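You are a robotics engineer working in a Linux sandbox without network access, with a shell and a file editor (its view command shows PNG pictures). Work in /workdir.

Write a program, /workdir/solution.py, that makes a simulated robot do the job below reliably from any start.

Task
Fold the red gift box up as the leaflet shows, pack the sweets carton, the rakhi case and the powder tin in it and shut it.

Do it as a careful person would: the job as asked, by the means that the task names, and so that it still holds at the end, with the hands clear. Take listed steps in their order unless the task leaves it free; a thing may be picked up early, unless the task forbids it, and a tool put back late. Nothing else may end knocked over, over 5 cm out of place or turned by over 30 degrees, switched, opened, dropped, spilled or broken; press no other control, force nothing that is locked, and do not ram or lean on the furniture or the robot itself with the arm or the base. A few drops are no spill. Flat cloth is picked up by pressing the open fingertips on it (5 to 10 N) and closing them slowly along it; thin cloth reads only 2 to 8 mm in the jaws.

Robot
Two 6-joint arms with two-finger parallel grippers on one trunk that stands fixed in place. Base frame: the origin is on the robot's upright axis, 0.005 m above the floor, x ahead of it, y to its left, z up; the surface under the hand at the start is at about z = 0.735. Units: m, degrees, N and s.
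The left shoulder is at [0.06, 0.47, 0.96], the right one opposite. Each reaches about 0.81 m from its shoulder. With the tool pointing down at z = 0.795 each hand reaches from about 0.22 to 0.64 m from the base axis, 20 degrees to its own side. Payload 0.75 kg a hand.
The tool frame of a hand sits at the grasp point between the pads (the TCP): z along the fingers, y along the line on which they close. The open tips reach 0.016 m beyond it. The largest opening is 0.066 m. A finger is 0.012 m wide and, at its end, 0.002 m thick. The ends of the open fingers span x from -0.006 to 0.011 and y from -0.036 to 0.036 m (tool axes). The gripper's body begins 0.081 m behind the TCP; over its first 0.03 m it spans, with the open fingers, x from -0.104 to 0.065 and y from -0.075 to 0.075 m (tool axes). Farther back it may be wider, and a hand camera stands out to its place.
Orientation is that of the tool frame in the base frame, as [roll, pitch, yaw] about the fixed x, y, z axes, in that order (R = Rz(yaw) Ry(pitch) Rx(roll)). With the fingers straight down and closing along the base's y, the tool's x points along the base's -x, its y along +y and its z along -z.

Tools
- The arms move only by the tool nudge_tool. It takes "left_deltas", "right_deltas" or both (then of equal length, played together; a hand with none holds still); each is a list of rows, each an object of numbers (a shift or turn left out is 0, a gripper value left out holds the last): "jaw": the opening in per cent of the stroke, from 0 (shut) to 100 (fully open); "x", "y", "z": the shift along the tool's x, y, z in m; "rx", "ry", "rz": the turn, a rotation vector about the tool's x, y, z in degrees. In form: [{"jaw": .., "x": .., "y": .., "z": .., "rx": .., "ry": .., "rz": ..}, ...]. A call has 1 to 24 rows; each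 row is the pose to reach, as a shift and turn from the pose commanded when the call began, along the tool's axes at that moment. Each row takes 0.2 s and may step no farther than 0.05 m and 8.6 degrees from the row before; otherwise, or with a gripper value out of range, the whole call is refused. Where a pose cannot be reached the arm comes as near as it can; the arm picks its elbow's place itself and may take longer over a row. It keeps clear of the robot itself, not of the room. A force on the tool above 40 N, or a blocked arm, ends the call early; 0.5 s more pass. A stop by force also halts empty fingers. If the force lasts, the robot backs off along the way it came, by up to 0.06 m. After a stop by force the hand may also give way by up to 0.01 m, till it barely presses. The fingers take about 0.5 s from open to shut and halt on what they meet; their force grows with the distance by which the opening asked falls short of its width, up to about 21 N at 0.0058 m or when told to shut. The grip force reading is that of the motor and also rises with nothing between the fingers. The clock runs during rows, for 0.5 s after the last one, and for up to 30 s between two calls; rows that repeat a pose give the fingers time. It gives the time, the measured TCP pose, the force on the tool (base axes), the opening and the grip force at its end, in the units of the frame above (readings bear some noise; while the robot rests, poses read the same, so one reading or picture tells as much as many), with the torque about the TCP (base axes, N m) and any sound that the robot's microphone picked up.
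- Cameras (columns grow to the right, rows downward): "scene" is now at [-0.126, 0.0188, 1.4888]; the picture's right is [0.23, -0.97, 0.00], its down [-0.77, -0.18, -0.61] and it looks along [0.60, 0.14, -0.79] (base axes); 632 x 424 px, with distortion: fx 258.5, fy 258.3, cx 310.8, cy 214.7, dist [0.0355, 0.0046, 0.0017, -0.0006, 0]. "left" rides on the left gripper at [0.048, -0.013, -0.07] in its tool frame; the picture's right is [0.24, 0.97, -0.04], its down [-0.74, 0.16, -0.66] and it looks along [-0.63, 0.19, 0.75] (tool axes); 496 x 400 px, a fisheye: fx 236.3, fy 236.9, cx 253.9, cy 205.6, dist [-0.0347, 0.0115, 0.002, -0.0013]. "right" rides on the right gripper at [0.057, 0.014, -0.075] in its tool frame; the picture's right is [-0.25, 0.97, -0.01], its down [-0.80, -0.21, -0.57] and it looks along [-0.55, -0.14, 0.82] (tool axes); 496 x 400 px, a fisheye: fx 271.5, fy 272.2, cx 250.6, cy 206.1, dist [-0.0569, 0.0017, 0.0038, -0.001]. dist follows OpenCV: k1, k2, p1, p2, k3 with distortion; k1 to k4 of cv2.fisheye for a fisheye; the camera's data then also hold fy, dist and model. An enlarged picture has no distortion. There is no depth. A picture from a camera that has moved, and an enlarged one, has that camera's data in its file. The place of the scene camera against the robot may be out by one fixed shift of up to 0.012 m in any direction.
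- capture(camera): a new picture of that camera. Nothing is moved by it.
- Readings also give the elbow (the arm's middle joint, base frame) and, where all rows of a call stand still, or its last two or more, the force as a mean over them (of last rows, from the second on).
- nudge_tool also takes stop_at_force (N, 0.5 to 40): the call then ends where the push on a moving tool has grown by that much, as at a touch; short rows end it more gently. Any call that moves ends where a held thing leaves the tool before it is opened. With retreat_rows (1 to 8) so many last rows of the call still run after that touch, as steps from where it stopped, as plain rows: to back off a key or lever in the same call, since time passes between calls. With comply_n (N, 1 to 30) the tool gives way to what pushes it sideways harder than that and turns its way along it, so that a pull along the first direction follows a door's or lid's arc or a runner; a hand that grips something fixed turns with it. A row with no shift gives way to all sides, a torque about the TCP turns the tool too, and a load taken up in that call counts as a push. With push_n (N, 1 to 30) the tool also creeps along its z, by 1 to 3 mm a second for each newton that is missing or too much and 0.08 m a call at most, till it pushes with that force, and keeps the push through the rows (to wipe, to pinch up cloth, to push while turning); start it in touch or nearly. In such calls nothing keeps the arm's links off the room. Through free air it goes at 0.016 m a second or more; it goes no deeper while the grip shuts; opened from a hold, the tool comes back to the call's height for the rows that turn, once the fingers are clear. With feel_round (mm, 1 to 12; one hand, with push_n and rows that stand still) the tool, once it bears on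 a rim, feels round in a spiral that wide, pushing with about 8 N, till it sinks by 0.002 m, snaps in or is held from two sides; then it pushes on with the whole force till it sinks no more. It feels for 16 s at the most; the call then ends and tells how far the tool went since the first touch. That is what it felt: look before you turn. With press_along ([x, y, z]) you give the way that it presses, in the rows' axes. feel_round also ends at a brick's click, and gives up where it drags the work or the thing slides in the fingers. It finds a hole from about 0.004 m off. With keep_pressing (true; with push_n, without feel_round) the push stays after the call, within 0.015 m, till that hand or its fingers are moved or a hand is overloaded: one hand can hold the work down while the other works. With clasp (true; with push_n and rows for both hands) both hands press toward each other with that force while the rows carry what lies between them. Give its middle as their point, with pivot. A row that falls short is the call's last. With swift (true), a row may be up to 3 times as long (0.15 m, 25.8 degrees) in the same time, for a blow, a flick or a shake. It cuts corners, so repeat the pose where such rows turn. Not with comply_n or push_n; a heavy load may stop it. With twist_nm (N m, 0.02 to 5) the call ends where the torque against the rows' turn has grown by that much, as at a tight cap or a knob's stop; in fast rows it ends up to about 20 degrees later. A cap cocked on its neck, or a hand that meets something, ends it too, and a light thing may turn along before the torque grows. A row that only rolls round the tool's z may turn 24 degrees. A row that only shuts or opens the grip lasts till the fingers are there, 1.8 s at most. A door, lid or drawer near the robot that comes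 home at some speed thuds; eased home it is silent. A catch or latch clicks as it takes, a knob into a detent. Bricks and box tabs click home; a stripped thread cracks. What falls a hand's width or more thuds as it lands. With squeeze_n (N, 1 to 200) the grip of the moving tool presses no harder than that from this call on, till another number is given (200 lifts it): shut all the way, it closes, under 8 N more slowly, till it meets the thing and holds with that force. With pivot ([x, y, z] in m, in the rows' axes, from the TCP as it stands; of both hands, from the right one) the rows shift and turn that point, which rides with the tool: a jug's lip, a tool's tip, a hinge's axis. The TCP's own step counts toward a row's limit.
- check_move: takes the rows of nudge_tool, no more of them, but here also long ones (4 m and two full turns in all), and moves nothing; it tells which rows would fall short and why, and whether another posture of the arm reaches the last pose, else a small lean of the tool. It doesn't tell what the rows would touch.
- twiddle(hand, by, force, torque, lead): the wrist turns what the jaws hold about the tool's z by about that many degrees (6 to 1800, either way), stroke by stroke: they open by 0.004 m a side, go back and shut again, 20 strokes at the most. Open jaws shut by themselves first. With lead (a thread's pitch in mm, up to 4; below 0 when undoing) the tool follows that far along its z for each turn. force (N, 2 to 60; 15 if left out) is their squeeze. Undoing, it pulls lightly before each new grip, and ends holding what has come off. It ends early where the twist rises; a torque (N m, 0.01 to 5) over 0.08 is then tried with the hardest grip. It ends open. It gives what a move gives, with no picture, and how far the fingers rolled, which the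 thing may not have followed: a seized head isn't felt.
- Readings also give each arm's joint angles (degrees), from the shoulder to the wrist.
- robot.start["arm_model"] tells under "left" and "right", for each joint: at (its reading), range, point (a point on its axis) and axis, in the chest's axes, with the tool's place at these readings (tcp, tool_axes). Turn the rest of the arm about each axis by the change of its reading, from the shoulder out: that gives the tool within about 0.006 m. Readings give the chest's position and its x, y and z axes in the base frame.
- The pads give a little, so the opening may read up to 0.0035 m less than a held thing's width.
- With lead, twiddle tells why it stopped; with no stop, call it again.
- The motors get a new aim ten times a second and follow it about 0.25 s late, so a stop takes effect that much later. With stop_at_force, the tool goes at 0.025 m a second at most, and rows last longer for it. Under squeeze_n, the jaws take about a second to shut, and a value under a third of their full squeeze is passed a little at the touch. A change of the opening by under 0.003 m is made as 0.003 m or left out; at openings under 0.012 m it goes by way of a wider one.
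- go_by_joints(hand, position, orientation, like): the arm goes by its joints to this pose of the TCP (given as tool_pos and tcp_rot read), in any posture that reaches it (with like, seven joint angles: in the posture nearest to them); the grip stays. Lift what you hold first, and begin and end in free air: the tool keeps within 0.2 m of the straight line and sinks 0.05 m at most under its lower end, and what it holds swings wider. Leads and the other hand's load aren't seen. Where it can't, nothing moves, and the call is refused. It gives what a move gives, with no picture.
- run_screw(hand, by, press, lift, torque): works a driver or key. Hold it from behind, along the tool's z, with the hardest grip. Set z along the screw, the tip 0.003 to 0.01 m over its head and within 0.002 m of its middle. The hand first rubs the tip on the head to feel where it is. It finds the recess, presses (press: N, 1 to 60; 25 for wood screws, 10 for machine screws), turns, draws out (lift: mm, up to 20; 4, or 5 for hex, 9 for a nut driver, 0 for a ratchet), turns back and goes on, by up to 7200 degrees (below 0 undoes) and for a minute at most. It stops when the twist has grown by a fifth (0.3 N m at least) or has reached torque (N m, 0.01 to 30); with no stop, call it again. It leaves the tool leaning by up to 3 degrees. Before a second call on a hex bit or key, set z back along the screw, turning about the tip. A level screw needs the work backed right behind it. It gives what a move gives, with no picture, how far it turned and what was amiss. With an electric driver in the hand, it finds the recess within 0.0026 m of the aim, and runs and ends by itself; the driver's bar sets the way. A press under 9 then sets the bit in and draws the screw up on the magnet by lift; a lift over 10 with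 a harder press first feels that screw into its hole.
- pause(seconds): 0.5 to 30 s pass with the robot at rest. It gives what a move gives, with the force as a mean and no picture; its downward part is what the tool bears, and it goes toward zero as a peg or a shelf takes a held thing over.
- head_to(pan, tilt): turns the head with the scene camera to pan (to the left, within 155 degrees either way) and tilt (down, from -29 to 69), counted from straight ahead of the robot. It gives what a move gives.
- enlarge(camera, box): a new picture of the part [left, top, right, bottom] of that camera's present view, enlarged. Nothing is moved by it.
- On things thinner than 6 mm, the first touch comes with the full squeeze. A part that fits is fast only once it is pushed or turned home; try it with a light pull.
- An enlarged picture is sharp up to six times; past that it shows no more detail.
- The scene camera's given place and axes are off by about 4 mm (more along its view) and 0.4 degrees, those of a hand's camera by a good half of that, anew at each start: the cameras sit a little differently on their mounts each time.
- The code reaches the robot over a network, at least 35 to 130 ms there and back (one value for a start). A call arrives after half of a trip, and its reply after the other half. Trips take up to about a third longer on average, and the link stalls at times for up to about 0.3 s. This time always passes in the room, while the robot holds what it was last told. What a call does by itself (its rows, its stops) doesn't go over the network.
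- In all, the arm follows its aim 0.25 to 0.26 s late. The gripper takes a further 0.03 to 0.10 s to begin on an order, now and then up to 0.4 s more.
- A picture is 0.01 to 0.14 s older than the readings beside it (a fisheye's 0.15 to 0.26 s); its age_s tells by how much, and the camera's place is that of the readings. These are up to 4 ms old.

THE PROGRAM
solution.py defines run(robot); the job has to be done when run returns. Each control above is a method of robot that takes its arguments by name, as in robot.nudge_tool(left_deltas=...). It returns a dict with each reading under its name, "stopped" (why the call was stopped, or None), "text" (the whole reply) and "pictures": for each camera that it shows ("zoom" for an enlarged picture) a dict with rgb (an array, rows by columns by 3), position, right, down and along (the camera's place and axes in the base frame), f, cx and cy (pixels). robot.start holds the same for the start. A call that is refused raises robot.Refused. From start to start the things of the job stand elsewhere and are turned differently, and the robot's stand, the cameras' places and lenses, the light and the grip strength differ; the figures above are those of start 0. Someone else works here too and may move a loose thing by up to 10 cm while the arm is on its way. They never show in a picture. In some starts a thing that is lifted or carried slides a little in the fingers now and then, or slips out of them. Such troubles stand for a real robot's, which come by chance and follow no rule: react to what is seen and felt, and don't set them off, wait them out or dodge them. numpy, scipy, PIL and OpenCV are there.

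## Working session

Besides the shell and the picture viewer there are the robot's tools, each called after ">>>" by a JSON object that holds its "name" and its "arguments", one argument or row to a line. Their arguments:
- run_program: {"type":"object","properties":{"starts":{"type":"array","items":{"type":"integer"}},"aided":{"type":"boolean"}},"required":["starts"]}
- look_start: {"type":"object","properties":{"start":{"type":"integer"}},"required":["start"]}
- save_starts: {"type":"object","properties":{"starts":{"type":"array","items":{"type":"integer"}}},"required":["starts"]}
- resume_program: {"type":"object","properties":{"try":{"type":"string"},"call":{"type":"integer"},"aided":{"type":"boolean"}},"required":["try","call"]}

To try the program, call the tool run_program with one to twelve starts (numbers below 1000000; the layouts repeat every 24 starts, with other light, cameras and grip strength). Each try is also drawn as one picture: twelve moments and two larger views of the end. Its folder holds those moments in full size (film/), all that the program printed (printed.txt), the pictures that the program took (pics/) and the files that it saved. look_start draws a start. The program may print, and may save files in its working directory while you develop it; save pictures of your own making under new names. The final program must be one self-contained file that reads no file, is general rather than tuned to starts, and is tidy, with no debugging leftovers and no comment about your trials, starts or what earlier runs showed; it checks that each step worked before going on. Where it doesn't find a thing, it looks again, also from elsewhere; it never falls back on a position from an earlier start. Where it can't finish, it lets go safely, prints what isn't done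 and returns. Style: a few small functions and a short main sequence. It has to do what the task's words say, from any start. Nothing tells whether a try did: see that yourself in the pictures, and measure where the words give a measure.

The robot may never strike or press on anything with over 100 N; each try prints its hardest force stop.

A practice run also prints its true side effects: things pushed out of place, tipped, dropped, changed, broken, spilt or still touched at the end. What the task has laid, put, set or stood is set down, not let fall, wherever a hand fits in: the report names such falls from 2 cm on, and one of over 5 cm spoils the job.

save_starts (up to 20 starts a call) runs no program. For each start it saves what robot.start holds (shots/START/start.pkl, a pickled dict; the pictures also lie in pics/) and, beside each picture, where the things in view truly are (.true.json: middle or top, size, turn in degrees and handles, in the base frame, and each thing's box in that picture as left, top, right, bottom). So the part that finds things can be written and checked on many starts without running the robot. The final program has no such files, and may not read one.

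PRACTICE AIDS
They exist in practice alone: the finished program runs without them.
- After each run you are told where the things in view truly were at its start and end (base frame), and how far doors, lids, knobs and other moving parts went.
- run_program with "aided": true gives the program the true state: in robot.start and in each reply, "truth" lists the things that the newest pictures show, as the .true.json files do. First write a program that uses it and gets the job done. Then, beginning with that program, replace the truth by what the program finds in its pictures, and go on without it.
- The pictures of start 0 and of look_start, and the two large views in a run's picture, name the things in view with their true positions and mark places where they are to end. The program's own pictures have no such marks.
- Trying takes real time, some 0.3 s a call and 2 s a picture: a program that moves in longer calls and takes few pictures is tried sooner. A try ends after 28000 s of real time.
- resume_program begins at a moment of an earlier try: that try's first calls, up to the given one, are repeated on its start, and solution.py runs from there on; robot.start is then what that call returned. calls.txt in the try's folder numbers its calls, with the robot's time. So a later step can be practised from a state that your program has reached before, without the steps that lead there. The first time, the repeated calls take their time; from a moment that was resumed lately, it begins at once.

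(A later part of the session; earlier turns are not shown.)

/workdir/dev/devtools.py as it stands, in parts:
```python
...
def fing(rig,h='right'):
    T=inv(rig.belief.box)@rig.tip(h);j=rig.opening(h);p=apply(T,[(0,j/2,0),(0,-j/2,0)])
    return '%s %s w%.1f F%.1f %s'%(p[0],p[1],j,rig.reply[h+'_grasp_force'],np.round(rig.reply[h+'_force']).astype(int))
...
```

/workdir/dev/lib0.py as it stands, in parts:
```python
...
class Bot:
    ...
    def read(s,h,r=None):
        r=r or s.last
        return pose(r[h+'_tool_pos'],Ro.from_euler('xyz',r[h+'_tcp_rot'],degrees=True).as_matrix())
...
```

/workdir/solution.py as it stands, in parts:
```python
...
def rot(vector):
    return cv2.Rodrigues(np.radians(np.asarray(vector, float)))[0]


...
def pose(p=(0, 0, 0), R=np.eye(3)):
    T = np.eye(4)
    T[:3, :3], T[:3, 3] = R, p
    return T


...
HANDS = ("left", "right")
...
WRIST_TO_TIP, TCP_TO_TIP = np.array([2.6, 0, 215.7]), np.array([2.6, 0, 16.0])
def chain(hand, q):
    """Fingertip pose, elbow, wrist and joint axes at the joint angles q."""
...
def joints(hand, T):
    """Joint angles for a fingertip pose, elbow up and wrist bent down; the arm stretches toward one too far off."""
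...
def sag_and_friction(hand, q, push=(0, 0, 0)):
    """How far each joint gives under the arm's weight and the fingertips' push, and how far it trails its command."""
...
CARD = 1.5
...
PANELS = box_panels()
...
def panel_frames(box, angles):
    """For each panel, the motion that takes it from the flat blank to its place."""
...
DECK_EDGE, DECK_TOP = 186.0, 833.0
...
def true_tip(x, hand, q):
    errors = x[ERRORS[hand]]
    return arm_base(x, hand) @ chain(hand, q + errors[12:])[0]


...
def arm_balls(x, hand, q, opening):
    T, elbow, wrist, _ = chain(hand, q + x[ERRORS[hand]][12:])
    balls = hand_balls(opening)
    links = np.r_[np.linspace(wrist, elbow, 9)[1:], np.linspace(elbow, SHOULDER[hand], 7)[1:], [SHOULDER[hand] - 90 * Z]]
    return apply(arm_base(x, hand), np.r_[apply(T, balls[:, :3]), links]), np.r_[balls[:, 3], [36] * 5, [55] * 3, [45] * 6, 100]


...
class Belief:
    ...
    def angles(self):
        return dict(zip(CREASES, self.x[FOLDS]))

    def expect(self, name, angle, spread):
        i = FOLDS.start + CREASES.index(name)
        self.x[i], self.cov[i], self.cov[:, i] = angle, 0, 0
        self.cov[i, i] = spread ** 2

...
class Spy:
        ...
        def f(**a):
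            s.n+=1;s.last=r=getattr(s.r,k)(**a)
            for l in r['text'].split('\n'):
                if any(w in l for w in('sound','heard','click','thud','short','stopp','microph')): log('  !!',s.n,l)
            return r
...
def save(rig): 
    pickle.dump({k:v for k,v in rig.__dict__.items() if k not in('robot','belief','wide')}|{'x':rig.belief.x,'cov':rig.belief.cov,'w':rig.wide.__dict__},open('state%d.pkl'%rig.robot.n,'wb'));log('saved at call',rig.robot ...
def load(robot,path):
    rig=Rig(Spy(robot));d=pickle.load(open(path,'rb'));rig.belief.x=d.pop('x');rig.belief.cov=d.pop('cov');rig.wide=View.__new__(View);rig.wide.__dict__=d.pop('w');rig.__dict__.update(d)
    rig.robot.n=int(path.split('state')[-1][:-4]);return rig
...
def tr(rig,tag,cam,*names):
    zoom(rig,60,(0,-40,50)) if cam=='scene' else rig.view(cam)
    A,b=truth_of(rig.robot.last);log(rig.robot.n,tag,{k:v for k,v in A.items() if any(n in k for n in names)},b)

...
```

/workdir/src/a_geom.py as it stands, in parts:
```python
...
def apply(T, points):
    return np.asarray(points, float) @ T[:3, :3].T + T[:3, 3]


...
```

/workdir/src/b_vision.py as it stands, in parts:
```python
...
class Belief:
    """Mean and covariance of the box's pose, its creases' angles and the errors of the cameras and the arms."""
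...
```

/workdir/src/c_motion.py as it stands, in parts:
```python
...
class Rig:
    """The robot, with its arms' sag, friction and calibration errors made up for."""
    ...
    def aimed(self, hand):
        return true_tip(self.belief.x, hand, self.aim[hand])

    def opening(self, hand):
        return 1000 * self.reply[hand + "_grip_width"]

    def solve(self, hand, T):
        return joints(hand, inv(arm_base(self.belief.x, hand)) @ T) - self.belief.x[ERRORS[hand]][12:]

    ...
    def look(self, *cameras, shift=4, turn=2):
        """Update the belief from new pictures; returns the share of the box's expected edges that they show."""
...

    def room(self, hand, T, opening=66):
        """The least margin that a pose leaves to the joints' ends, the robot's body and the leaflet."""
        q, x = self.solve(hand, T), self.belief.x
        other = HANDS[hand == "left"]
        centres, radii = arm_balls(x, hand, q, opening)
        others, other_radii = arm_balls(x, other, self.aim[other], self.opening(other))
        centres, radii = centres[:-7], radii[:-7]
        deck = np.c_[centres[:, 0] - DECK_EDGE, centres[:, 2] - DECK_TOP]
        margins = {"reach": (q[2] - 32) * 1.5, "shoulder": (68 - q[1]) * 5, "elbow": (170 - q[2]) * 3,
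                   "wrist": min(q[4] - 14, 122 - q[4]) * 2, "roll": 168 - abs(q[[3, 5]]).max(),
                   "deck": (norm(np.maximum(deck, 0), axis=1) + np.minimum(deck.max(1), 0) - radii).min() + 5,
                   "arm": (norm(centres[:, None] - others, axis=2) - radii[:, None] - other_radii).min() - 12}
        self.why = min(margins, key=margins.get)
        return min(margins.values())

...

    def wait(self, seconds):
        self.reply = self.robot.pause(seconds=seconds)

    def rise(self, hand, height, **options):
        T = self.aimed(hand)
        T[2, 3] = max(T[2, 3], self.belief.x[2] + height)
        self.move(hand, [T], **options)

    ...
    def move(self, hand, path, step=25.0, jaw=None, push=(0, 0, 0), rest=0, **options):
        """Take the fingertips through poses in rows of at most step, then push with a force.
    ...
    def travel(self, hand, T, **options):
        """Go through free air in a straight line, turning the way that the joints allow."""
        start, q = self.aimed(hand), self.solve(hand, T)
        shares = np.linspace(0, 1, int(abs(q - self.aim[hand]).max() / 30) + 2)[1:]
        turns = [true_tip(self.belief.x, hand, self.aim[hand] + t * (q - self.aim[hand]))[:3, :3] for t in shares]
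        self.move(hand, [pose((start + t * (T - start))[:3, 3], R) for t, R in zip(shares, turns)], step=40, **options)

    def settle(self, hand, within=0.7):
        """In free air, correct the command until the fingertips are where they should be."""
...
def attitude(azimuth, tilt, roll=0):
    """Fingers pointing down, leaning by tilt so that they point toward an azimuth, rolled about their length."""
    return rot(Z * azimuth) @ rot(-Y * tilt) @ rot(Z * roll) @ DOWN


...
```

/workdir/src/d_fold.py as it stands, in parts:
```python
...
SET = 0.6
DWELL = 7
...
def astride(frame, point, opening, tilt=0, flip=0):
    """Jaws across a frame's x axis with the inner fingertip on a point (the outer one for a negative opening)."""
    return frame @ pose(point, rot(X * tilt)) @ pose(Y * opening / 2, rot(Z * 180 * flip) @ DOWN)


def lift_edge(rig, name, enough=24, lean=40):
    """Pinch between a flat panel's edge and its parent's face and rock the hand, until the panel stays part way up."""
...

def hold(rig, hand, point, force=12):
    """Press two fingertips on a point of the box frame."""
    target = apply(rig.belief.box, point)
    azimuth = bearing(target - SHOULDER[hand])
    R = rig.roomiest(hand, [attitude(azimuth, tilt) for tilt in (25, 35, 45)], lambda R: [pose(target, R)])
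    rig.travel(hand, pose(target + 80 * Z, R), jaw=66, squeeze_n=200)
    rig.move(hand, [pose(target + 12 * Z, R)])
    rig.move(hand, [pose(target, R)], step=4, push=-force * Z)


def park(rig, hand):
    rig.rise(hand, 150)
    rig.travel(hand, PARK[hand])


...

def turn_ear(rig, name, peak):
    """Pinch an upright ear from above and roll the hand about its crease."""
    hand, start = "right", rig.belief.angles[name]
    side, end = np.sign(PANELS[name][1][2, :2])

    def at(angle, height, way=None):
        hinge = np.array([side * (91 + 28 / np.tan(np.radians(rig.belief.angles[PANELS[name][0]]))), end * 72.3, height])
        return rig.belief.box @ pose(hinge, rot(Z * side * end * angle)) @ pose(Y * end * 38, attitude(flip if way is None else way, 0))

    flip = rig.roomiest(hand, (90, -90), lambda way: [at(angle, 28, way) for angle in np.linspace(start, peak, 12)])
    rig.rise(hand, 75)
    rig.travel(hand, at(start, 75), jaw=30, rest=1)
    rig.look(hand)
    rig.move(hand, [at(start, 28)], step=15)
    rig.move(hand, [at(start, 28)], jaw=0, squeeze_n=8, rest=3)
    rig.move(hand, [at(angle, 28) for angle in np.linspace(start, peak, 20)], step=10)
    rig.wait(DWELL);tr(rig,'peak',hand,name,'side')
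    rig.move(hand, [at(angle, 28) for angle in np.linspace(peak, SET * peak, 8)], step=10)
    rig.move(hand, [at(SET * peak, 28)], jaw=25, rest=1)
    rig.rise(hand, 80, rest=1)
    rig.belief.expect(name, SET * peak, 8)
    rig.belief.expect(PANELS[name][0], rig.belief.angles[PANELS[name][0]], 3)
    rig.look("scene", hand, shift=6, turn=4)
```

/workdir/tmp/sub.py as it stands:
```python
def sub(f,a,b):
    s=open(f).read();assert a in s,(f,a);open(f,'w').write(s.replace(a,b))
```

View /workdir/tmp/m.png

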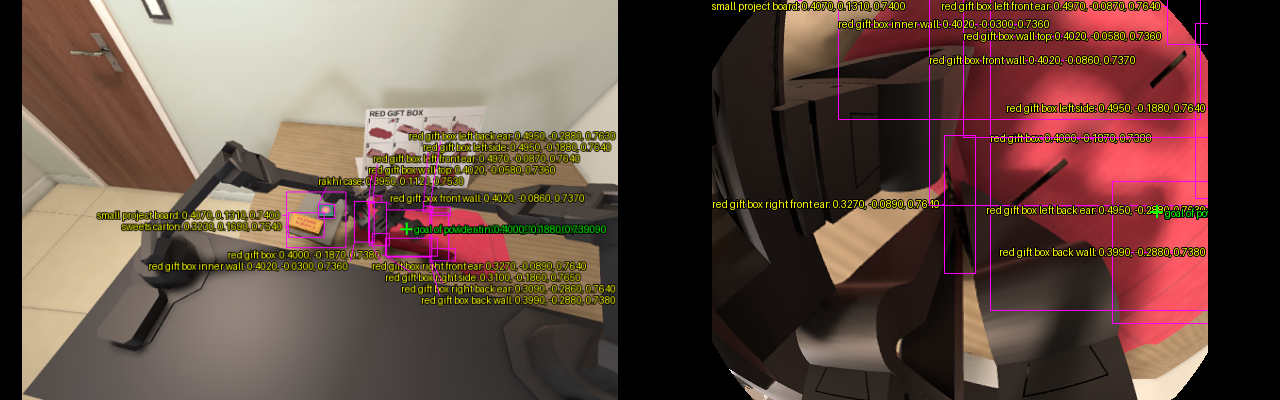

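```bash
cd /workdir && python3 - <<'E'
s=open('src/c_motion.py').read()
a=s.index('    def room(');b=s.index('    def wait(')
s=s[:a]+'''    def balls(self, hand, T, opening):
        return arm_balls(self.belief.x, hand, self.solve(hand, T), opening)

    def room(self, hand, T, opening=66, others=None):
        """The least margin that a pose leaves to the joints' ends, the robot's body, the table and some balls."""
        q = self.solve(hand, T)
        centres, radii = (part[:-7] for part in self.balls(hand, T, opening))
        deck = np.c_[centres[:, 0] - DECK_EDGE, centres[:, 2] - DECK_TOP]
        margins = {"reach": (q[2] - 32) * 1.5, "shoulder": (68 - q[1]) * 5, "elbow": (170 - q[2]) * 3,
                   "wrist": min(q[4] - 14, 122 - q[4]) * 2, "roll": 168 - abs(q[[3, 5]]).max(),
                   "deck": (norm(np.maximum(deck, 0), axis=1) + np.minimum(deck.max(1), 0) - radii).min(),
                   "table": (centres[:, 2] - radii)[radii > 20].min() - self.belief.x[2] - 25}
        if others:
            margins["arm"] = (norm(centres[:, None] - others[0], axis=2) - radii[:, None] - others[1]).min() - 8
        self.why = min(margins, key=margins.get)
        return min(margins.values())

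    def roomiest(self, hand, options, poses, opening=66, others=None):
        """Of some options, the one whose poses leave the most room; the first one of those that leave plenty."""
        return max(options, key=lambda option: min(25, *[self.room(hand, T, opening, others) for T in poses(option)]))

'''+s[b:]
open('src/c_motion.py','w').write(s)
s=open('src/d_fold.py').read()
a=s.index('def hold(');b=s.index('def park')
s=s[:a]+'''def hold(rig, path, opening):
    """Press the flat inner wall down with the left hand, clear of a path of the right one."""
    hand, box = "left", rig.belief.box
    others = [np.concatenate(part) for part in zip(*[rig.balls("right", T, opening) for T in path])]
    if norm(rig.push[hand]) and rig.room(hand, rig.aimed(hand), 0, others) > 10:
        return
    options = [box @ pose((x, 168, CARD), attitude(azimuth, tilt, roll))
               for x in (0, 70, -70) for azimuth in (-70, -90, -50, -110, -30) for tilt in (25, 15, 33) for roll in (0, 90, -90)]
    T = rig.roomiest(hand, options, lambda T: [T], 0, others);log('hold',inv(box)@T[:,3],T[:3,2],rig.room(hand,T,0,others),rig.why)
    if rig.room(hand, T, 0, rig.balls("right", rig.aimed("right"), 66)) < rig.room(hand, T, 0):
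        park(rig, "right")
    rig.rise(hand, 90)
    rig.travel(hand, pose(90 * Z) @ T, jaw=0, squeeze_n=200)
    rig.move(hand, [pose(12 * Z) @ T])
    rig.move(hand, [T], step=4, push=-12 * Z)


'''+s[b:]
a=s.index('def turn_ear')
s=s[:a]+'''def turn_ear(rig, name, peak):
    """Pinch an upright ear from above and roll the hand about its crease."""
    hand, start = "right", rig.belief.angles[name]
    side, end = np.sign(PANELS[name][1][2, :2])

    def at(angle, height=0, way=None):
        wall = PANELS[name][0]
        ear = panel_frames(rig.belief.box, {wall: min(90, rig.belief.angles[wall]), name: angle})[name]
        grip = pose((side * (122 + height), end * 118, CARD / 2), np.c_[side * Y, -Z, -side * X])
        return ear @ grip @ pose(R=rot(Y * 20 * side * end) @ rot(Z * 180 * (flip if way is None else way)))

    sweep = np.linspace(start, peak, 15)
    flip = rig.roomiest(hand, (0, 1), lambda way: [at(angle, 0, way) for angle in sweep], 0);log(name,flip,[round(rig.room(hand,at(a),0)) for a in sweep])
    hold(rig, [at(angle, height) for angle in sweep for height in (0, 45)], 20)
    rig.rise(hand, 75)
    rig.travel(hand, at(start, 45), jaw=30, rest=1)
    rig.look("scene", hand)
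    rig.move(hand, [at(start)], step=15)
    rig.move(hand, [at(start)], jaw=0, squeeze_n=8, rest=3)
    rig.move(hand, [at(angle) for angle in sweep], step=10)
    rig.wait(DWELL);tr(rig,'peak',hand,name,'side')
    rig.move(hand, [at(angle) for angle in np.linspace(peak, SET * peak, 8)], step=10)
    rig.move(hand, [at(SET * peak)], jaw=20, rest=1)
    rig.rise(hand, 80, rest=1)
    rig.belief.expect(name, SET * peak, 8)
    rig.belief.expect(PANELS[name][0], rig.belief.angles[PANELS[name][0]], 3)
    rig.look("scene", hand)
'''
open('src/d_fold.py','w').write(s)
E
cat > dev/e3.py <<'E'
def run(robot):
    rig=load(robot,'/workdir/runs/030_start0/state128.pkl');h='right'
    for n in('near front ear','far front ear'): turn_ear(rig,n,142);save(rig)
    park(rig,'left')
    lift_edge(rig,'inner',30,30);save(rig)
E
./mk dev/e3.py
cat > dev/fake.py <<'E'
"""Dry run: a perfect robot without physics or pictures, to check reach and margins."""
import sys,os;os.chdir('/workdir/tmp');exec(open('/workdir/solution.py').read())
class Fake:
    class Refused(Exception): pass
    start=pickle.load(open('/workdir/shots/0/start.pkl','rb'))
log=print
def send(rig,hand,rows,options):
    T=chain(hand,rig.aim[hand])[0]@pose(-TCP_TO_TIP);r=rig.reply
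    r[hand+'_tool_pos']=T[:3,3]/1000;r[hand+'_tcp_rot']=Rotation.from_matrix(T[:3,:3]).as_euler('xyz',degrees=True)
    for _,j in rows:
        if j is not None: r[hand+'_grip_width']=j/1000
    o=HANDS[hand=='left'];m=[]
    for C,_ in rows[1:]:
        q=joints(hand,C);q=q+sag_and_friction(hand,q,rig.push[hand])[0]
        m.append((rig.room(hand,true_tip(rig.belief.x,hand,q),rig.opening(hand),rig.balls(o,rig.aimed(o),rig.opening(o))),rig.why))
    if min(m)[0]<5: print('  tight',hand,'%.0f %s'%min(m),'line',[f.name+str(f.lineno) for f in __import__('traceback').extract_stack()[-4:-2]],(inv(rig.belief.box)@rig.aimed(hand))[:3,3],rig.aim[hand])
    rig.command[hand]=rows[-1][0];rig.robot.n+=1;Fake.t=getattr(Fake,'t',0)+len(rows)*.2+.4
Rig.send=send;Rig.look=lambda *a,**k:1;Rig.wait=lambda r,s:setattr(Fake,'t',Fake.t+s);tr=tell=sync=save=lambda *a,**k:0
Rig.view=lambda *a,**k:None
def swing(rig,hand,T): rig.command[hand]=T;rig.aim[hand]=joints(hand,T)
Rig.swing=swing
try: run(Fake())
except Failed as e: print('Failed',e)
print('time',Fake.t)
E
python3 dev/fake.py 2>&1 | tail -20 | cut -c1-200
```

```text
  tight right 3 reach line ['run801', 'turn_ear719'] [49.4 76.1 36.8] [  35.9   66.9   33.9   17.6   98.3 -140.7]
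  tight right -1 reach line ['turn_ear720', 'rise468'] [49.4 76.1 80. ] [  35.9   63.8   31.9   17.9  103.3 -139.1]
  tight right -1 reach line ['lift_edge609', 'rise468'] [49.4 76.1 80. ] [  35.9   63.8   31.9   17.9  103.3 -139.1]
  tight right 3 reach line ['lift_edge610', 'travel505'] [ -0.  157.4  76.5] [52.  49.6 56.4  0.3 72.9 50.8]
[ -0.  176.3  -0.2] [ -0.  130.2   1.3] w46.1 F0.0 [ 4  4 -6]
[ -0.  167.6  26.5] [ -0.  127.7   3.4] w46.1 F0.0 [ 4  4 -6]
[ -0.  171.3  -0.1] [ -0.  132.3   1.2] w39.0 F0.0 [ 4  4 -6]
[ -0.  162.1  23.3] [ -0.  128.4   3.8] w39.0 F0.0 [ 4  4 -6]
[ -0.  167.6   0.1] [ -0.  133.3   1.2] w34.4 F0.0 [ 4  4 -6]
[ -0.  158.5  21.2] [ -0.  128.7   4. ] w34.4 F0.0 [ 4  4 -6]
[ -0.  165.6   0.1] [ -0.  133.7   1.2] w31.9 F0.0 [ 4  4 -6]
[ -0.  156.4  20. ] [ -0.  128.8   4.1] w31.9 F0.0 [ 4  4 -6]
[ -0.  164.5   0.2] [ -0.  133.9   1.2] w30.5 F0.0 [ 4  4 -6]
[ -0.  155.3  19.4] [ -0.  128.9   4.1] w30.5 F0.0 [ 4  4 -6]
[ -0.  163.9   0.2] [ -0.  134.    1.2] w29.9 F0.0 [ 4  4 -6]
[ -0.  154.8  19. ] [ -0.  128.9   4.1] w29.9 F0.0 [ 4  4 -6]
[ -0.  163.6   0.2] [ -0.  134.1   1.2] w29.5 F0.0 [ 4  4 -6]
[ -0.  154.5  18.9] [ -0.  128.9   4.1] w29.5 F0.0 [ 4  4 -6]
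Failed the inner doesn't come up
time 222.60000000000028
```

```bash
cd /workdir && python3 - <<'E'
import sys;sys.path.insert(0,'tmp')
from sub import sub
f='src/d_fold.py'
sub(f,"        return ear @ grip @ pose(R=rot(Y * 20 * side * end) @ rot(Z * 180 * (flip if way is None else way)))","        lean, roll = way or flip\n        return ear @ grip @ pose(R=rot(Y * lean * side * end) @ rot(Z * roll))")
sub(f,"flip = rig.roomiest(hand, (0, 1), lambda way: [at(angle, 0, way) for angle in sweep], 0)","flip = rig.roomiest(hand, [(lean, roll) for lean in (20, 0) for roll in (0, 180)], lambda way: [at(angle, 45, way) for angle in sweep], 0)")
sub('dev/fake.py',"Rig.view=lambda","fing=lambda *a:''\n_e=Belief.expect\nBelief.expect=lambda b,n,a,s:_e(b,n,a+(10 if s==10 else 0),s)\nRig.view=lambda")
E
./mk dev/e3.py;python3 dev/fake.py 2>&1 | grep . | tail -20 | cut -c1-200
```

```text
near front ear (20, 0) [24, 18, 14, 12, 13, 17, 23, 29, 37, 45, 53, 53, 53, 50, 42]
hold [ 70.  168.    1.5   1. ] [ 0.1 -0.4 -0.9] 23.86938181899768 table
far front ear (20, 0) [39, 35, 31, 27, 22, 17, 12, 6, -1, -11, -21, -31, -39, -40, -34]
hold [-70.  168.    1.5   1. ] [ 0.1 -0.2 -1. ] 30.32200124233532 table
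  tight right -48 shoulder line ['run802', 'turn_ear717'] [66.6 36.3 34.8] [ 38.2  74.7  18.5  -0.1 110.2 -16.1]
  tight right -47 shoulder line ['run802', 'turn_ear719'] [49.4 76.1 36.8] [35.6 68.9 30.4 17.5 99.9 39.5]
  tight right -2 reach line ['run802', 'turn_ear720'] [49.4 76.1 36.8] [35.6 68.9 30.4 17.5 99.9 39.5]
  tight right -7 reach line ['turn_ear721', 'rise468'] [49.4 76.1 80. ] [ 35.6  65.9  28.1  17.9 105.   41.1]
  tight right -7 reach line ['lift_edge609', 'rise468'] [49.4 76.1 80. ] [ 35.6  65.9  28.1  17.9 105.   41.1]
time 102.20000000000007
```

```bash
cd /workdir && python3 - <<'E'
import sys;sys.path.insert(0,'tmp')
from sub import sub
f='src/d_fold.py'
sub(f,"""        wall = PANELS[name][0]
        ear = panel_frames(rig.belief.box, {wall: min(90, rig.belief.angles[wall]), name: angle})[name]""","""        ear = panel_frames(rig.belief.box, {PANELS[name][0]: 90, name: angle})[name]""")
E
./mk dev/e3.py;python3 dev/fake.py 2>&1 | grep . | tail -20 | cut -c1-200
```

```text
near front ear (20, 0) [28, 22, 18, 16, 16, 19, 24, 31, 38, 46, 54, 54, 54, 53, 45]
hold [ 70.  168.    1.5   1. ] [ 0.1 -0.4 -0.9] 23.86938181899768 table
far front ear (0, 0) [16, 22, 28, 33, 39, 44, 49, 53, 57, 60, 63, 65, 66, 66, 66]
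hold [-70.  168.    1.5   1. ] [ 0.4 -0.2 -0.9] 22.415746610175866 deck
time 105.40000000000009
```

>>> {"name": "resume_program", "arguments": {
  "try": "030_start0",
  "call": 128,
  "aided": true
}}

```text
start 0: the program ran to its end; ended at 441 s after 140 calls; force stops 0; side effects: none; picture: runs/031_start0/film.png
truly, at the start (base frame, m): red gift box middle [0.392, -0.141, 0.736], turned -170.0 degrees; sweets carton middle [0.325, 0.17, 0.755], turned 86.0 degrees; red gift box inside top [0.392, -0.143, 0.737], turned -170.0 degrees; rakhi case middle [0.399, 0.114, 0.754], turned 105.0 degrees; powder tin middle [0.504, 0.105, 0.755], turned 9.0 degrees; small project board middle [0.41, 0.135, 0.741], turned 84.0 degrees; red gift box back wall middle [0.41, -0.241, 0.736], turned to 0.0 degrees (shut 90.0, open 0.0); red gift box inner wall middle [0.364, 0.013, 0.736], turned to -0.0 degrees (shut 90.0, open 0.0); red gift box lid middle [0.427, -0.336, 0.736], turned to -0.0 degrees (shut 90.0, open 0.0); red gift box wall top middle [0.369, -0.014, 0.736], turned to -0.1 degrees (shut 90.0, open 0.0); red gift box left back ear middle [0.524, -0.219, 0.736], turned to 0.0 degrees (shut 90.0, open 0.0); red gift box right back ear middle [0.295, -0.26, 0.736], turned to 0.0 degrees (shut 90.0, open 0.0); red gift box front wall middle [0.374, -0.042, 0.736], turned to 0.0 degrees (shut 90.0, open 0.0); red gift box left side middle [0.507, -0.121, 0.736], turned to 0.1 degrees (shut 90.0, open 0.0); red gift box left lid wing middle [0.533, -0.321, 0.736], turned to 0.0 degrees (shut 90.0, open 0.0); red gift box right side middle [0.277, -0.162, 0.736], turned to -0.0 degrees (shut 90.0, open 0.0)
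truly, at the end (base frame, m): red gift box middle [0.389, -0.205, 0.736], turned -179.0 degrees; sweets carton middle [0.323, 0.169, 0.754], turned 84.0 degrees; red gift box inside top [0.389, -0.206, 0.737], turned -179.0 degrees; rakhi case middle [0.395, 0.112, 0.753], turned 103.0 degrees; powder tin middle [0.5, 0.103, 0.753], turned 8.0 degrees; red gift box inner wall middle [0.386, -0.054, 0.753], turned to 41.0 degrees (shut 90.0, open 0.0); red gift box wall top middle [0.387, -0.076, 0.736], turned to 1.3 degrees (shut 90.0, open 0.0); red gift box front wall middle [0.387, -0.104, 0.736], turned to -0.0 degrees (shut 90.0, open 0.0); red gift box left front ear middle [0.454, -0.128, 0.766], turned to 83.5 degrees (shut 90.0, open 0.0); red gift box right front ear middle [0.324, -0.13, 0.764], turned to 82.8 degrees (shut 90.0, open 0.0); small project board middle [0.407, 0.131, 0.74], turned 82.0 degrees; red gift box left side middle [0.484, -0.203, 0.762], turned to 81.6 degrees (shut 90.0, open 0.0); red gift box right side middle [0.296, -0.206, 0.762], turned to 85.6 degrees (shut 90.0, open 0.0); red gift box back wall middle [0.391, -0.305, 0.736], turned to -0.0 degrees (shut 90.0, open 0.0); red gift box left back ear middle [0.486, -0.303, 0.761], turned to -1.2 degrees (shut 90.0, open 0.0); red gift box right back ear middle [0.298, -0.306, 0.762], turned to -0.5 degrees (shut 90.0, open 0.0)
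truly, parts that move: red gift box back wall turns from 90 (shut) to 0 (open) degrees: 0 at the start, -0.8 to 0.2 on the way, -0 at the end; red gift box inner wall turns from 90 (shut) to 0 (open) degrees: -0 at the start, -0 to 75 on the way, 41 at the end; red gift box lid turns from 90 (shut) to 0 (open) degrees: -0 at the start, -0 to -0 on the way, -0 at the end; red gift box wall top turns from 90 (shut) to 0 (open) degrees: -0.1 at the start, -0.2 to 14.6 on the way, 1.3 at the end; red gift box left back ear turns from 90 (shut) to 0 (open) degrees: 0 at the start, -1.3 to 0 on the way, -1.2 at the end; red gift box right back ear turns from 90 (shut) to 0 (open) degrees: 0 at the start, -9.5 to 0 on the way, -0.5 at the end; red gift box front wall turns from 90 (shut) to 0 (open) degrees: 0 at the start, -4.8 to 0.2 on the way, -0 at the end; red gift box left side turns from 90 (shut) to 0 (open) degrees: 0.1 at the start, 0.1 to 138.5 on the way, 81.6 at the end
```

```bash
cd /workdir && cat $(ls -d runs/*|tail -1)/log.txt
```

```text
near front ear (20, 0) [28, 22, 18, 16, 16, 19, 24, 31, 38, 46, 54, 54, 54, 53, 45]
hold [ 70.  168.    1.5   1. ] [ 0.1 -0.4 -0.9] 23.86938181899768 table
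   look 137 0.77 [ 394.5 -186.3   -0.5] ([0.399, -0.185], 0.0) far side 83/81.3 near side 88/85.3 0.1s
143 peak {'near front ear': 140.9, 'near side': 90.3, 'far side': 81.3} ([0.399, -0.184, 0.738], 0.0, 0)
   look 148 0.85 [ 394.1 -185.7   -0.7] ([0.399, -0.184], 0.0) far side 83/81.3 near side 85/85.7 near front ear 83/83.2 0.2s
saved at call 148
far front ear (0, 0) [14, 20, 26, 32, 38, 43, 48, 52, 56, 60, 62, 64, 65, 65, 65]
hold [-70.  168.    1.5   1. ] [ 0.4 -0.2 -0.9] 21.037676191769606 deck
   look 159 0.75 [ 394.2 -184.9   -0.5] ([0.398, -0.183], 0.0) far side 83/81.2 near side 85/85.7 near front ear 83/83.2 0.2s
165 peak {'far front ear': 142.1, 'far side': 88.6, 'near side': 85.7} ([0.397, -0.183, 0.741], -1.0, 1)
   look 170 0.88 [ 393.  -185.    -0.9] ([0.397, -0.183], -1.0) far side 83/81.7 far front ear 84/83.9 near side 85/85.7 near front ear 83/83.1 0.2s
saved at call 170
   look 178 0.84 [ 391.8 -183.7   -0.9] ([0.396, -0.182], -1.0) far side 84/81.7 far front ear 84/83.8 near side 85/85.7 near front ear 83/83.1 0.1s
[ -0.2 181.7  -0.4] [ -0.2 125.4   1.5] w56.3 F5.8 [10 13 14]
[ -0.6 172.7  29.4] [ -0.6 126.1   2.3] w53.9 F4.9 [ 7  8 12]
   look 193 0.82 [ 390.8 -187.9   -0.4] ([0.395, -0.186], 0.0) inner 5/6.5 far side 84/81.6 far front ear 84/83.8 near side 85/85.6 near front ear 83/83.0 0.1s
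[ -0.1 182.7  -0.1] [  0.4 124.    1.6] w58.8 F5.5 [ 7 10 13]
[ -0.8 171.9  30.8] [ -0.6 124.6   3. ] w54.9 F4.6 [ 4  5 12]
   look 208 0.80 [ 389.1 -190.7   -0.2] ([0.393, -0.189], 0.0) rim 4/0.5 inner 8/12.6 far side 84/81.6 far front ear 84/83.7 near side 85/85.6 near front ear 83/83.0 0.1s
[ -0.5 179.5   0.2] [ -0.5 124.7   1.7] w54.9 F6.2 [10 12 11]
[ -1.5 169.   27.9] [ -1.6 125.8   2.8] w50.0 F4.1 [5 7 8]
   look 223 0.77 [ 388.2 -195.4    0.1] ([0.392, -0.194], 0.0) rim 8/0.4 inner 10/17.8 far side 84/81.6 far front ear 84/83.6 near side 85/85.6 near front ear 83/82.9 0.1s
[ -1.5 178.9   0.2] [ -1.1 127.1   1.8] w51.8 F5.5 [ 8 12 12]
[ -2.1 169.   27. ] [ -1.9 128.3   3. ] w47.3 F4.8 [ 5  8 12]
   look 238 0.80 [ 387.5 -198.5    0.5] ([0.392, -0.197], 1.0) rim 10/0.3 inner 14/23.0 far side 84/81.6 far front ear 84/83.6 near side 85/85.6 near front ear 83/82.9 0.1s
     FIX ['inner', 'rim'] False 0.79 [ 387.5 -198.5    0.5]
[  1.7 175.2   0.7] [  1.7 124.8   2.1] w50.4 F5.0 [ 8 11 11]
[  1.3 165.1  26.4] [  1.3 125.6   3.3] w45.8 F4.7 [ 8  7 10]
   look 253 0.81 [ 386.4 -203.6    0.7] ([0.391, -0.202], 1.0) rim 12/0.2 inner 15/27.5 far side 83/81.6 far front ear 83/83.5 near side 84/85.6 near front ear 82/82.8 0.1s
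     FIX ['inner', 'rim'] False 0.81 [ 386.4 -203.7    0.7]
[  1.1 169.    0.5] [  1.2 124.2   2.1] w44.8 F4.8 [ 0 -1 14]
[  0.9 150.4  17.5] [  1.  124.2   2.7] w30.1 F0.0 [ 7  4 11]
   look 268 0.80 [ 384.8 -206.3    0.7] ([0.389, -0.205], 1.0) rim 20/1.3 inner 22/41.0 far side 84/81.6 far front ear 83/83.5 near side 84/85.6 near front ear 82/82.8 0.1s
     FIX ['inner', 'rim'] False 0.77 [ 384.8 -206.3    0.7]
saved at call 268
```

```bash
cd /workdir && cat > dev/e3.py <<'E'
def roll_point(front,total,radius):
    """A point on the inner wall's outer face, in the box frame."""
    frames=panel_frames(np.eye(4),{'front':front,'rim':(total-front)/2,'inner':(total-front)/2})
    return apply(frames['inner'],(0,131.4+radius,0))
def run(robot):
    rig=load(robot,'/workdir/runs/031_start0/state268.pkl');h='right';B=rig.belief.box
    T=B@pose((0,-50,CARD),attitude(70,20,90));log(rig.room(h,T,0),rig.why)
    rig.rise(h,90);rig.travel(h,pose(90*Z)@T,jaw=0,squeeze_n=200);rig.move(h,[pose(12*Z)@T]);rig.move(h,[T],step=4,push=-12*Z)
    h='left'
    def at(p,way=None,lean=48): return astride(B,p,-66,-lean,flip if way is None else way)
    flip=rig.roomiest(h,(0,1),lambda w:[at(roll_point(91,185,28),w),at((0,190,10),w)])
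    rig.travel(h,at((0,185,90)),jaw=66);rig.move(h,[at((0,185,10))]);rig.settle(h,1.5)
    rig.move(h,[at((0,152,10))],step=9);tr(rig,'under','scene','front','rim','inner');log(fing(rig,h));save(rig)
    for a,f in((0,50),(25,85),(50,120),(72,150),(91,182)):
        rig.move(h,[at(roll_point(a,f,28))],step=9);tr(rig,(a,f),'left','front','rim','inner','side');log(fing(rig,h))
    rig.wait(7);tr(rig,'dwell','scene','front','rim','inner','side')
    rig.move(h,[at(roll_point(a,f,28)) for a,f in((72,150),(50,110),(40,70))],step=15);rig.rise(h,120)
    tr(rig,'rest','scene','front','rim','inner','side')
    park(rig,h);rig.rise('right',130)
    for n,a in(('front',45),('rim',28),('inner',35)): rig.belief.expect(n,a,8)
    rig.look('scene','right');save(rig)
E
./mk dev/e3.py;python3 dev/fake.py 2>&1 | grep . | tail -20 | cut -c1-200
```

```text
-9.442897677688507 roll
  tight right -6 roll line ['<module>25', 'run806'] [  0.  -50.   13.5] [  25.8   24.4  124.6   41.1   20.  -173.6]
  tight right -10 roll line ['<module>25', 'run806'] [ -0.  -50.    1.5] [  25.8   26.5  124.5   44.7   18.5 -177.4]
  tight left -11 roll line ['run810', 'travel505'] [  0.  162.9 114.5] [ -47.9   36.9   87.6  -64.5   31.8 -178.5]
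  tight left -6 roll line ['<module>25', 'run810'] [ -0.  162.9  34.5] [ -47.9   46.7   87.3  -79.4   28.8 -161.1]
  tight left -3 roll line ['<module>25', 'run811'] [ -0.  129.9  34.5] [ -50.4   50.4   79.2  -72.7   28.1 -170.7]
  tight left -6 roll line ['<module>25', 'run813'] [ -0.  127.4  48.3] [ -50.6   48.9   78.9  -69.8   28.5 -174.1]
  tight left -13 roll line ['<module>25', 'run813'] [  0.  105.5  79.1] [-52.1  48.2  73.2 -59.9  30.1 173.3]
  tight left -5 roll line ['<module>25', 'run813'] [ 0.  72.9 94.6] [-54.1  51.8  62.6 -50.2  32.7 160.7]
  tight left -4 roll line ['<module>25', 'run815'] [  0.  105.3  88.8] [-52.1  47.2  73.1 -58.3  30.7 171.5]
  tight left -0 roll line ['run815', 'rise468'] [ -0.  105.3 120. ] [-52.1  44.   72.5 -53.5  32.8 165.8]
  tight left 5 roll line ['park672', 'rise468'] [ -0.  105.3 150. ] [-52.1  41.3  71.4 -49.2  35.2 160.5]
  tight right -3 roll line ['run817', 'rise468'] [ -0. -50. 130.] [  25.9    6.9  120.7   22.3   38.7 -152. ]
time 51.79999999999998
```

```bash
cd /workdir && python3 - <<'E'
import sys;sys.path.insert(0,'tmp')
from sub import sub
f='src/c_motion.py'
sub(f,"""    def room(self, hand, T, opening=66, others=None):
        \"\"\"The least margin that""","""    def margins(self, hand, T, opening=66, others=None):
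        \"\"\"The margins that""")
sub(f,"""        self.why = min(margins, key=margins.get)
        return min(margins.values())
""","""        self.why = min(margins, key=margins.get)
        return np.array(list(margins.values()))

    def room(self, *arguments):
        return self.margins(*arguments).min()
""")
sub(f,"""        return max(options, key=lambda option: min(25, *[self.room(hand, T, opening, others) for T in poses(option)]))
""","""        def shortfall(option):
            least = np.min([self.margins(hand, T, opening, others) for T in poses(option)], axis=0)
            return norm(np.minimum(least - 25, 0), 3)

        return min(options, key=shortfall)
""")
sub('dev/e3.py',"attitude(70,20,90)","attitude(70,10,0)")
E
./mk dev/e3.py;python3 dev/fake.py 2>&1 | grep . | tail -20 | cut -c1-200
```

```text
24.480238374609257 wrist
  tight left -11 roll line ['run817', 'travel512'] [  0.  162.9 114.5] [ -47.9   36.9   87.6  -64.5   31.8 -178.5]
  tight left -6 roll line ['<module>25', 'run817'] [ -0.  162.9  34.5] [ -47.9   46.7   87.3  -79.4   28.8 -161.1]
  tight left -3 roll line ['<module>25', 'run818'] [ -0.  129.9  34.5] [ -50.4   50.4   79.2  -72.7   28.1 -170.7]
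  tight left -6 roll line ['<module>25', 'run820'] [ -0.  127.4  48.3] [ -50.6   48.9   78.9  -69.8   28.5 -174.1]
  tight left -13 roll line ['<module>25', 'run820'] [  0.  105.5  79.1] [-52.1  48.2  73.2 -59.9  30.1 173.3]
  tight left -5 roll line ['<module>25', 'run820'] [ 0.  72.9 94.6] [-54.1  51.8  62.6 -50.2  32.7 160.7]
  tight left -11 arm line ['<module>25', 'run820'] [-0.  42.9 94. ] [-55.9  58.   50.4 -43.   35.7 151.2]
  tight left -26 arm line ['<module>25', 'run820'] [-0.  19.9 80.4] [-57.1  65.6  37.7 -38.   38.8 144.4]
  tight left -26 arm line ['<module>25', 'run822'] [  0.  105.3  88.8] [-52.1  47.2  73.1 -58.3  30.7 171.5]
  tight left -0 roll line ['run822', 'rise475'] [ -0.  105.3 120. ] [-52.1  44.   72.5 -53.5  32.8 165.8]
  tight left 5 roll line ['park679', 'rise475'] [ -0.  105.3 150. ] [-52.1  41.3  71.4 -49.2  35.2 160.5]
time 48.399999999999984
```

```bash
cd /workdir && python3 - <<'E'
import sys;sys.path.insert(0,'tmp')
from sub import sub
f='dev/e3.py'
sub(f,"(0,-50,CARD),attitude(70,10,0)","(50,-62,CARD),attitude(100,18,90)")
sub(f,"def at(p,way=None,lean=48): return astride(B,p,-66,","def at(p,way=None,lean=48,w=66): return astride(B,p,-w,")
sub(f,"at(roll_point(91,185,28),w),at((0,190,10),w)","at(roll_point(91,185,28),w,w=0),at((0,190,10),w),at((0,130,60),w)")
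sub(f,"rig.move(h,[at(roll_point(a,f,28))],step=9)","w=max(0,66-1.4*a);rig.move(h,[at(roll_point(a,f,28),w=w)],step=9,jaw=[w])")
sub(f,"at(roll_point(a,f,28)) for","at(roll_point(a,f,28),w=0) for")
E
./mk dev/e3.py;python3 dev/fake.py 2>&1 | grep . | tail -20 | cut -c1-200
```

```text
3.0985621306320468 roll
  tight right -5 roll line ['run813', 'travel512'] [ 50.  -62.   91.5] [ 19.5  22.8 104.5  23.3  50.8 172.8]
  tight right -3 roll line ['<module>25', 'run813'] [ 50.  -62.   13.5] [ 19.4  32.8 106.2  27.9  40.2 166.1]
  tight right 3 roll line ['<module>25', 'run813'] [ 50.  -62.    1.5] [ 19.4  34.5 106.1  28.7  38.8 164.9]
  tight right -7 roll line ['run824', 'rise475'] [ 50. -62. 130.] [ 19.5  18.7 102.3  21.7  56.6 175.6]
time 38.39999999999999
```

```bash
cd /workdir && sed -i 's/attitude(100,18,90)/attitude(100,18,-90)/' dev/e3.py; ./mk dev/e3.py;python3 dev/fake.py 2>&1 | grep . | tail -20 | cut -c1-200
```

```text
35.2911180861297 table
time 34.6
```

>>> {"name": "resume_program", "arguments": {
  "try": "031_start0",
  "call": 268,
  "aided": true
}}

```text
start 0: the program ran to its end; ended at 478 s after 30 calls; force stops 0; side effects: none; picture: runs/032_start0/film.png
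truly, at the start (base frame, m): red gift box middle [0.392, -0.141, 0.736], turned -170.0 degrees; sweets carton middle [0.325, 0.17, 0.755], turned 86.0 degrees; red gift box inside top [0.392, -0.143, 0.737], turned -170.0 degrees; rakhi case middle [0.399, 0.114, 0.754], turned 105.0 degrees; powder tin middle [0.504, 0.105, 0.755], turned 9.0 degrees; small project board middle [0.41, 0.135, 0.741], turned 84.0 degrees; red gift box back wall middle [0.41, -0.241, 0.736], turned to 0.0 degrees (shut 90.0, open 0.0); red gift box inner wall middle [0.364, 0.013, 0.736], turned to -0.0 degrees (shut 90.0, open 0.0); red gift box lid middle [0.427, -0.336, 0.736], turned to -0.0 degrees (shut 90.0, open 0.0); red gift box wall top middle [0.369, -0.014, 0.736], turned to -0.1 degrees (shut 90.0, open 0.0); red gift box left back ear middle [0.524, -0.219, 0.736], turned to 0.0 degrees (shut 90.0, open 0.0); red gift box right back ear middle [0.295, -0.26, 0.736], turned to 0.0 degrees (shut 90.0, open 0.0); red gift box front wall middle [0.374, -0.042, 0.736], turned to 0.0 degrees (shut 90.0, open 0.0); red gift box left side middle [0.507, -0.121, 0.736], turned to 0.1 degrees (shut 90.0, open 0.0); red gift box left lid wing middle [0.533, -0.321, 0.736], turned to 0.0 degrees (shut 90.0, open 0.0); red gift box right side middle [0.277, -0.162, 0.736], turned to -0.0 degrees (shut 90.0, open 0.0)
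truly, at the end (base frame, m): red gift box middle [0.389, -0.205, 0.736], turned -179.0 degrees; sweets carton middle [0.323, 0.169, 0.754], turned 84.0 degrees; red gift box inside top [0.389, -0.206, 0.737], turned -179.0 degrees; rakhi case middle [0.395, 0.112, 0.753], turned 103.0 degrees; powder tin middle [0.5, 0.103, 0.753], turned 8.0 degrees; red gift box left back ear middle [0.486, -0.303, 0.761], turned to -1.2 degrees (shut 90.0, open 0.0); red gift box left side middle [0.484, -0.203, 0.762], turned to 81.6 degrees (shut 90.0, open 0.0); red gift box back wall middle [0.391, -0.306, 0.736], turned to 0.0 degrees (shut 90.0, open 0.0); red gift box left front ear middle [0.453, -0.128, 0.766], turned to 83.5 degrees (shut 90.0, open 0.0); red gift box right back ear middle [0.297, -0.307, 0.762], turned to -0.5 degrees (shut 90.0, open 0.0); red gift box right side middle [0.296, -0.207, 0.762], turned to 85.6 degrees (shut 90.0, open 0.0); red gift box lid middle [0.392, -0.403, 0.736], turned to -0.0 degrees (shut 90.0, open 0.0); red gift box left lid wing middle [0.5, -0.405, 0.736], turned to 0.0 degrees (shut 90.0, open 0.0); red gift box right front ear middle [0.323, -0.131, 0.764], turned to 82.7 degrees (shut 90.0, open 0.0); red gift box front wall middle [0.387, -0.105, 0.737], turned to 1.8 degrees (shut 90.0, open 0.0); red gift box wall top middle [0.386, -0.076, 0.738], turned to -0.8 degrees (shut 90.0, open 0.0)
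truly, parts that move: red gift box back wall turns from 90 (shut) to 0 (open) degrees: 0 at the start, -0.8 to 1.4 on the way, 0 at the end; red gift box inner wall turns from 90 (shut) to 0 (open) degrees: -0 at the start, -0 to 75 on the way, 41.4 at the end; red gift box lid turns from 90 (shut) to 0 (open) degrees: -0 at the start, -0 to -0 on the way, -0 at the end; red gift box wall top turns from 90 (shut) to 0 (open) degrees: -0.1 at the start, -0.8 to 14.6 on the way, -0.8 at the end; red gift box left back ear turns from 90 (shut) to 0 (open) degrees: 0 at the start, -1.3 to 0 on the way, -1.2 at the end; red gift box right back ear turns from 90 (shut) to 0 (open) degrees: 0 at the start, -0.5 to 0 on the way, -0.5 at the end; red gift box front wall turns from 90 (shut) to 0 (open) degrees: 0 at the start, -4.8 to 17.6 on the way, 1.8 at the end; red gift box left side turns from 90 (shut) to 0 (open) degrees: 0.1 at the start, 0.1 to 89.7 on the way, 81.6 at the end
```

```bash
cd /workdir && cat $(ls -d runs/*|tail -1)/log.txt
```

```text
35.2911180861297 table
278 under {'inner': 41.0, 'rim': 1.3, 'front': 0.1, 'far front ear': 83.5, 'near front ear': 82.8} ([0.389, -0.205, 0.736], 1.0, 0)
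[  0.1 152.7  10. ] [  0.5 108.8  59. ] w65.8 F0.1 [-6 10  5]
saved at call 278
280 (0, 50) {'inner': 41.0, 'rim': 1.3, 'front': 4.2, 'far side': 81.6, 'far front ear': 83.5, 'near front ear': 82.8, 'near side': 85.6} ([0.389, -0.205, 0.736], 1.0, 0)
[  2.2 150.7  23. ] [  2.5 106.6  72.1] w66.1 F0.3 [ 0  0 -7]
282 (25, 85) {'inner': 63.1, 'rim': 7.2, 'front': 17.6, 'far side': 81.6, 'far front ear': 83.5, 'near front ear': 82.8, 'near side': 85.6} ([0.389, -0.205, 0.738], 1.0, 1)
[  4.9 130.2  53.2] [  5.  109.2  76.2] w31.1 F0.1 [ 2 -1 -8]
284 (50, 120) {'inner': 41.4, 'front': 1.8, 'far side': 81.6, 'rim': -0.8, 'far front ear': 83.5, 'near front ear': 82.8, 'near side': 85.6} ([0.389, -0.205, 0.736], 1.0, 0)
[ 2.  96.2 70.6] [ 2.  96.2 70.6] w0.0 F16.5 [-9 12  3]
286 (72, 150) {'far front ear': 83.5, 'far side': 81.6, 'front': 1.8, 'near front ear': 82.8, 'rim': -0.8, 'inner': 41.4, 'near side': 85.6} ([0.389, -0.205, 0.736], 1.0, 0)
[ 3.2 67.6 69.5] [ 3.2 67.6 69.5] w0.0 F16.8 [-10  14   4]
288 (91, 182) {'far front ear': 83.5, 'front': 1.8, 'near front ear': 82.8, 'far side': 81.6, 'rim': -0.8, 'inner': 41.4, 'near side': 85.6} ([0.389, -0.205, 0.736], 1.0, 0)
[ 2.1 44.4 54.8] [ 2.1 44.4 54.8] w0.0 F16.4 [-12  16   4]
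290 dwell {'far front ear': 83.5, 'front': 1.8, 'far side': 81.6, 'near front ear': 82.7, 'rim': -0.8, 'inner': 41.4, 'near side': 85.6} ([0.389, -0.205, 0.736], 1.0, 0)
293 rest {'far side': 81.6, 'inner': 41.4, 'rim': -0.8, 'far front ear': 83.5, 'front': 1.8, 'near front ear': 82.7, 'near side': 85.6} ([0.389, -0.205, 0.736], 1.0, 0)
   look 298 0.67 [ 384.3 -206.7    0.9] ([0.389, -0.205], 1.0) front 48/1.8 rim 27/-0.8 inner 34/? far side 83/81.6 far front ear 84/83.5 near side 84/85.6 near front ear 82/82.7 0.2s
     FIX ['front', 'rim'] False 0.86 [ 384.2 -206.7    0.9]
saved at call 298
```

```bash
cd /workdir && cat > dev/e3.py <<'E'
def roll_point(front,total,radius,out=0):
    """A point on the inner wall's outer face, in the box frame."""
    frames=panel_frames(np.eye(4),{'front':front,'rim':(total-front)/2,'inner':(total-front)/2})
    return apply(frames['inner'],(0,131.4+radius,out))
def run(robot):
    rig=load(robot,'/workdir/runs/031_start0/state268.pkl');h='right';B=rig.belief.box;N=('front','rim','inner','side')
    def poke(p): return B@pose(p,attitude(90,30,0))
    rig.rise(h,90);rig.travel(h,poke((0,-20,90)),jaw=66,squeeze_n=200);rig.move(h,[poke((0,-20,12))]);rig.move(h,[poke((0,-20,3.5))],step=4,push=-12*Z)
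    h='left'
    def at(p,w,lean=48): return astride(B,p,-w,-lean,0)
    rig.travel(h,at((0,185,90),66),jaw=66);rig.move(h,[at((0,195,35),66)]);rig.settle(h,1.5)
    rig.move(h,[at((0,156,14),66),at(roll_point(12,45,28,-2),66)],step=9)
    rig.move(h,[at(roll_point(20,45,28),30,45),at(roll_point(25,45,28),0,45)],step=9,jaw=[30,0],squeeze_n=8,rest=2);tr(rig,'pinched','left',*N);log(fing(rig,h))
    rig.move(h,[at(roll_point(a,f,28),0,90-f) for a,f in((40,50),(55,55),(72,60))],step=9);rig.wait(6);tr(rig,'lifted','left',*N);log(fing(rig,h))
    rig.move(h,[at(roll_point(a,f,28),0,90-f) for a,f in((55,58),(38,58))],step=12)
    rig.move(h,[rig.aimed(h)],jaw=40,rest=1);rig.move(h,[rig.aimed(h)@pose(-45*Z)],rest=1);tr(rig,'free','left',*N);save(rig)
    def wall(a,r=45): return np.array([0,74.5,0])+rot(X*a)@(0,r,-1)
    rig.move(h,[at((0,175,25),30)],jaw=30,squeeze_n=200)
    for a in(30,50,70,92):
        rig.move(h,[at(wall(a),30)],step=9);tr(rig,a,'left',*N)
    log(fing(rig,h));save(rig)
    rig.move(h,[at(wall(94,30),36),at(wall(98,15),36)],step=5,jaw=[36,36]);tr(rig,'caged','right',*N);log(fing(rig,h));save(rig)
    h='right'
    rig.move(h,[poke((0,-20,12))],step=4);rig.move(h,[poke((0,-10,60)),poke(roll_point(91,175,40))],step=15,rest=1);tr(rig,'over','right',*N)
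    for f in(220,245,268,280):
        rig.move(h,[poke(roll_point(91,f-10,40)),poke(roll_point(91,f,40))],step=5,rest=1);tr(rig,f,'right',*N);log(fing(rig,h))
    rig.move(h,[poke((0,20,30)),poke((0,-20,100))]);rig.move('left',[at(wall(90,20),66)],jaw=66);rig.rise('left',120);tr(rig,'end','right',*N);save(rig)
E
./mk dev/e3.py;python3 dev/fake.py 2>&1 | grep . | tail -20 | cut -c1-200
```

```text
  tight left 5 table line ['<module>25', 'run823'] [  0.  165.   36.1] [-47.2  46.7  86.7 -78.3  29.4  18.1]
  tight left 3 table line ['<module>25', 'run825'] [ -0.  103.9  32.8] [-51.7  54.5  70.7 -65.7  28.7   0.3]
  tight left -2 table line ['<module>25', 'run827'] [-0.  61.4 28.4] [-54.4  62.   55.8 -54.2  30.4 -14.6]
  tight right -13 arm line ['<module>25', 'run831'] [-0.  51.2 17.8] [  32.6   32.1  111.5   54.9   29.7 -106.3]
  tight right -28 arm line ['<module>25', 'run831'] [-0.  66.5 12.8] [  34.5   33.9  109.4   54.7   29.1 -104.3]
  tight right -34 arm line ['<module>25', 'run831'] [-0.  74.9 12.7] [  35.5   34.4  108.2   54.    29.  -102.6]
  tight right -9 arm line ['<module>25', 'run832'] [ -0. -20. 100.] [  22.9   16.   118.1   43.8   40.9 -101.5]
time 53.39999999999997
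```

```bash
cd /workdir && sed -i 's/attitude(90,30,0)/attitude(90,33,180)/' dev/e3.py; ./mk dev/e3.py;python3 dev/fake.py 2>&1 | grep . | tail -20 | cut -c1-200
```

```text
  tight left 5 table line ['<module>25', 'run823'] [  0.  165.   36.1] [-47.2  46.7  86.7 -78.3  29.4  18.1]
  tight left 3 table line ['<module>25', 'run825'] [ -0.  103.9  32.8] [-51.7  54.5  70.7 -65.7  28.7   0.3]
  tight left -2 table line ['<module>25', 'run827'] [-0.  61.4 28.4] [-54.4  62.   55.8 -54.2  30.4 -14.6]
  tight right -7 arm line ['<module>25', 'run831'] [-0.  66.5 12.8] [ 32.8  34.3 111.1  63.   29.6  66.1]
  tight right -13 arm line ['<module>25', 'run831'] [-0.  74.9 12.7] [ 33.8  34.8 110.   62.5  29.4  67.7]
  tight right 1 arm line ['<module>25', 'run832'] [  0. -20. 100.] [ 20.8  16.5 119.6  49.3  41.3  71.6]
time 52.99999999999998
```

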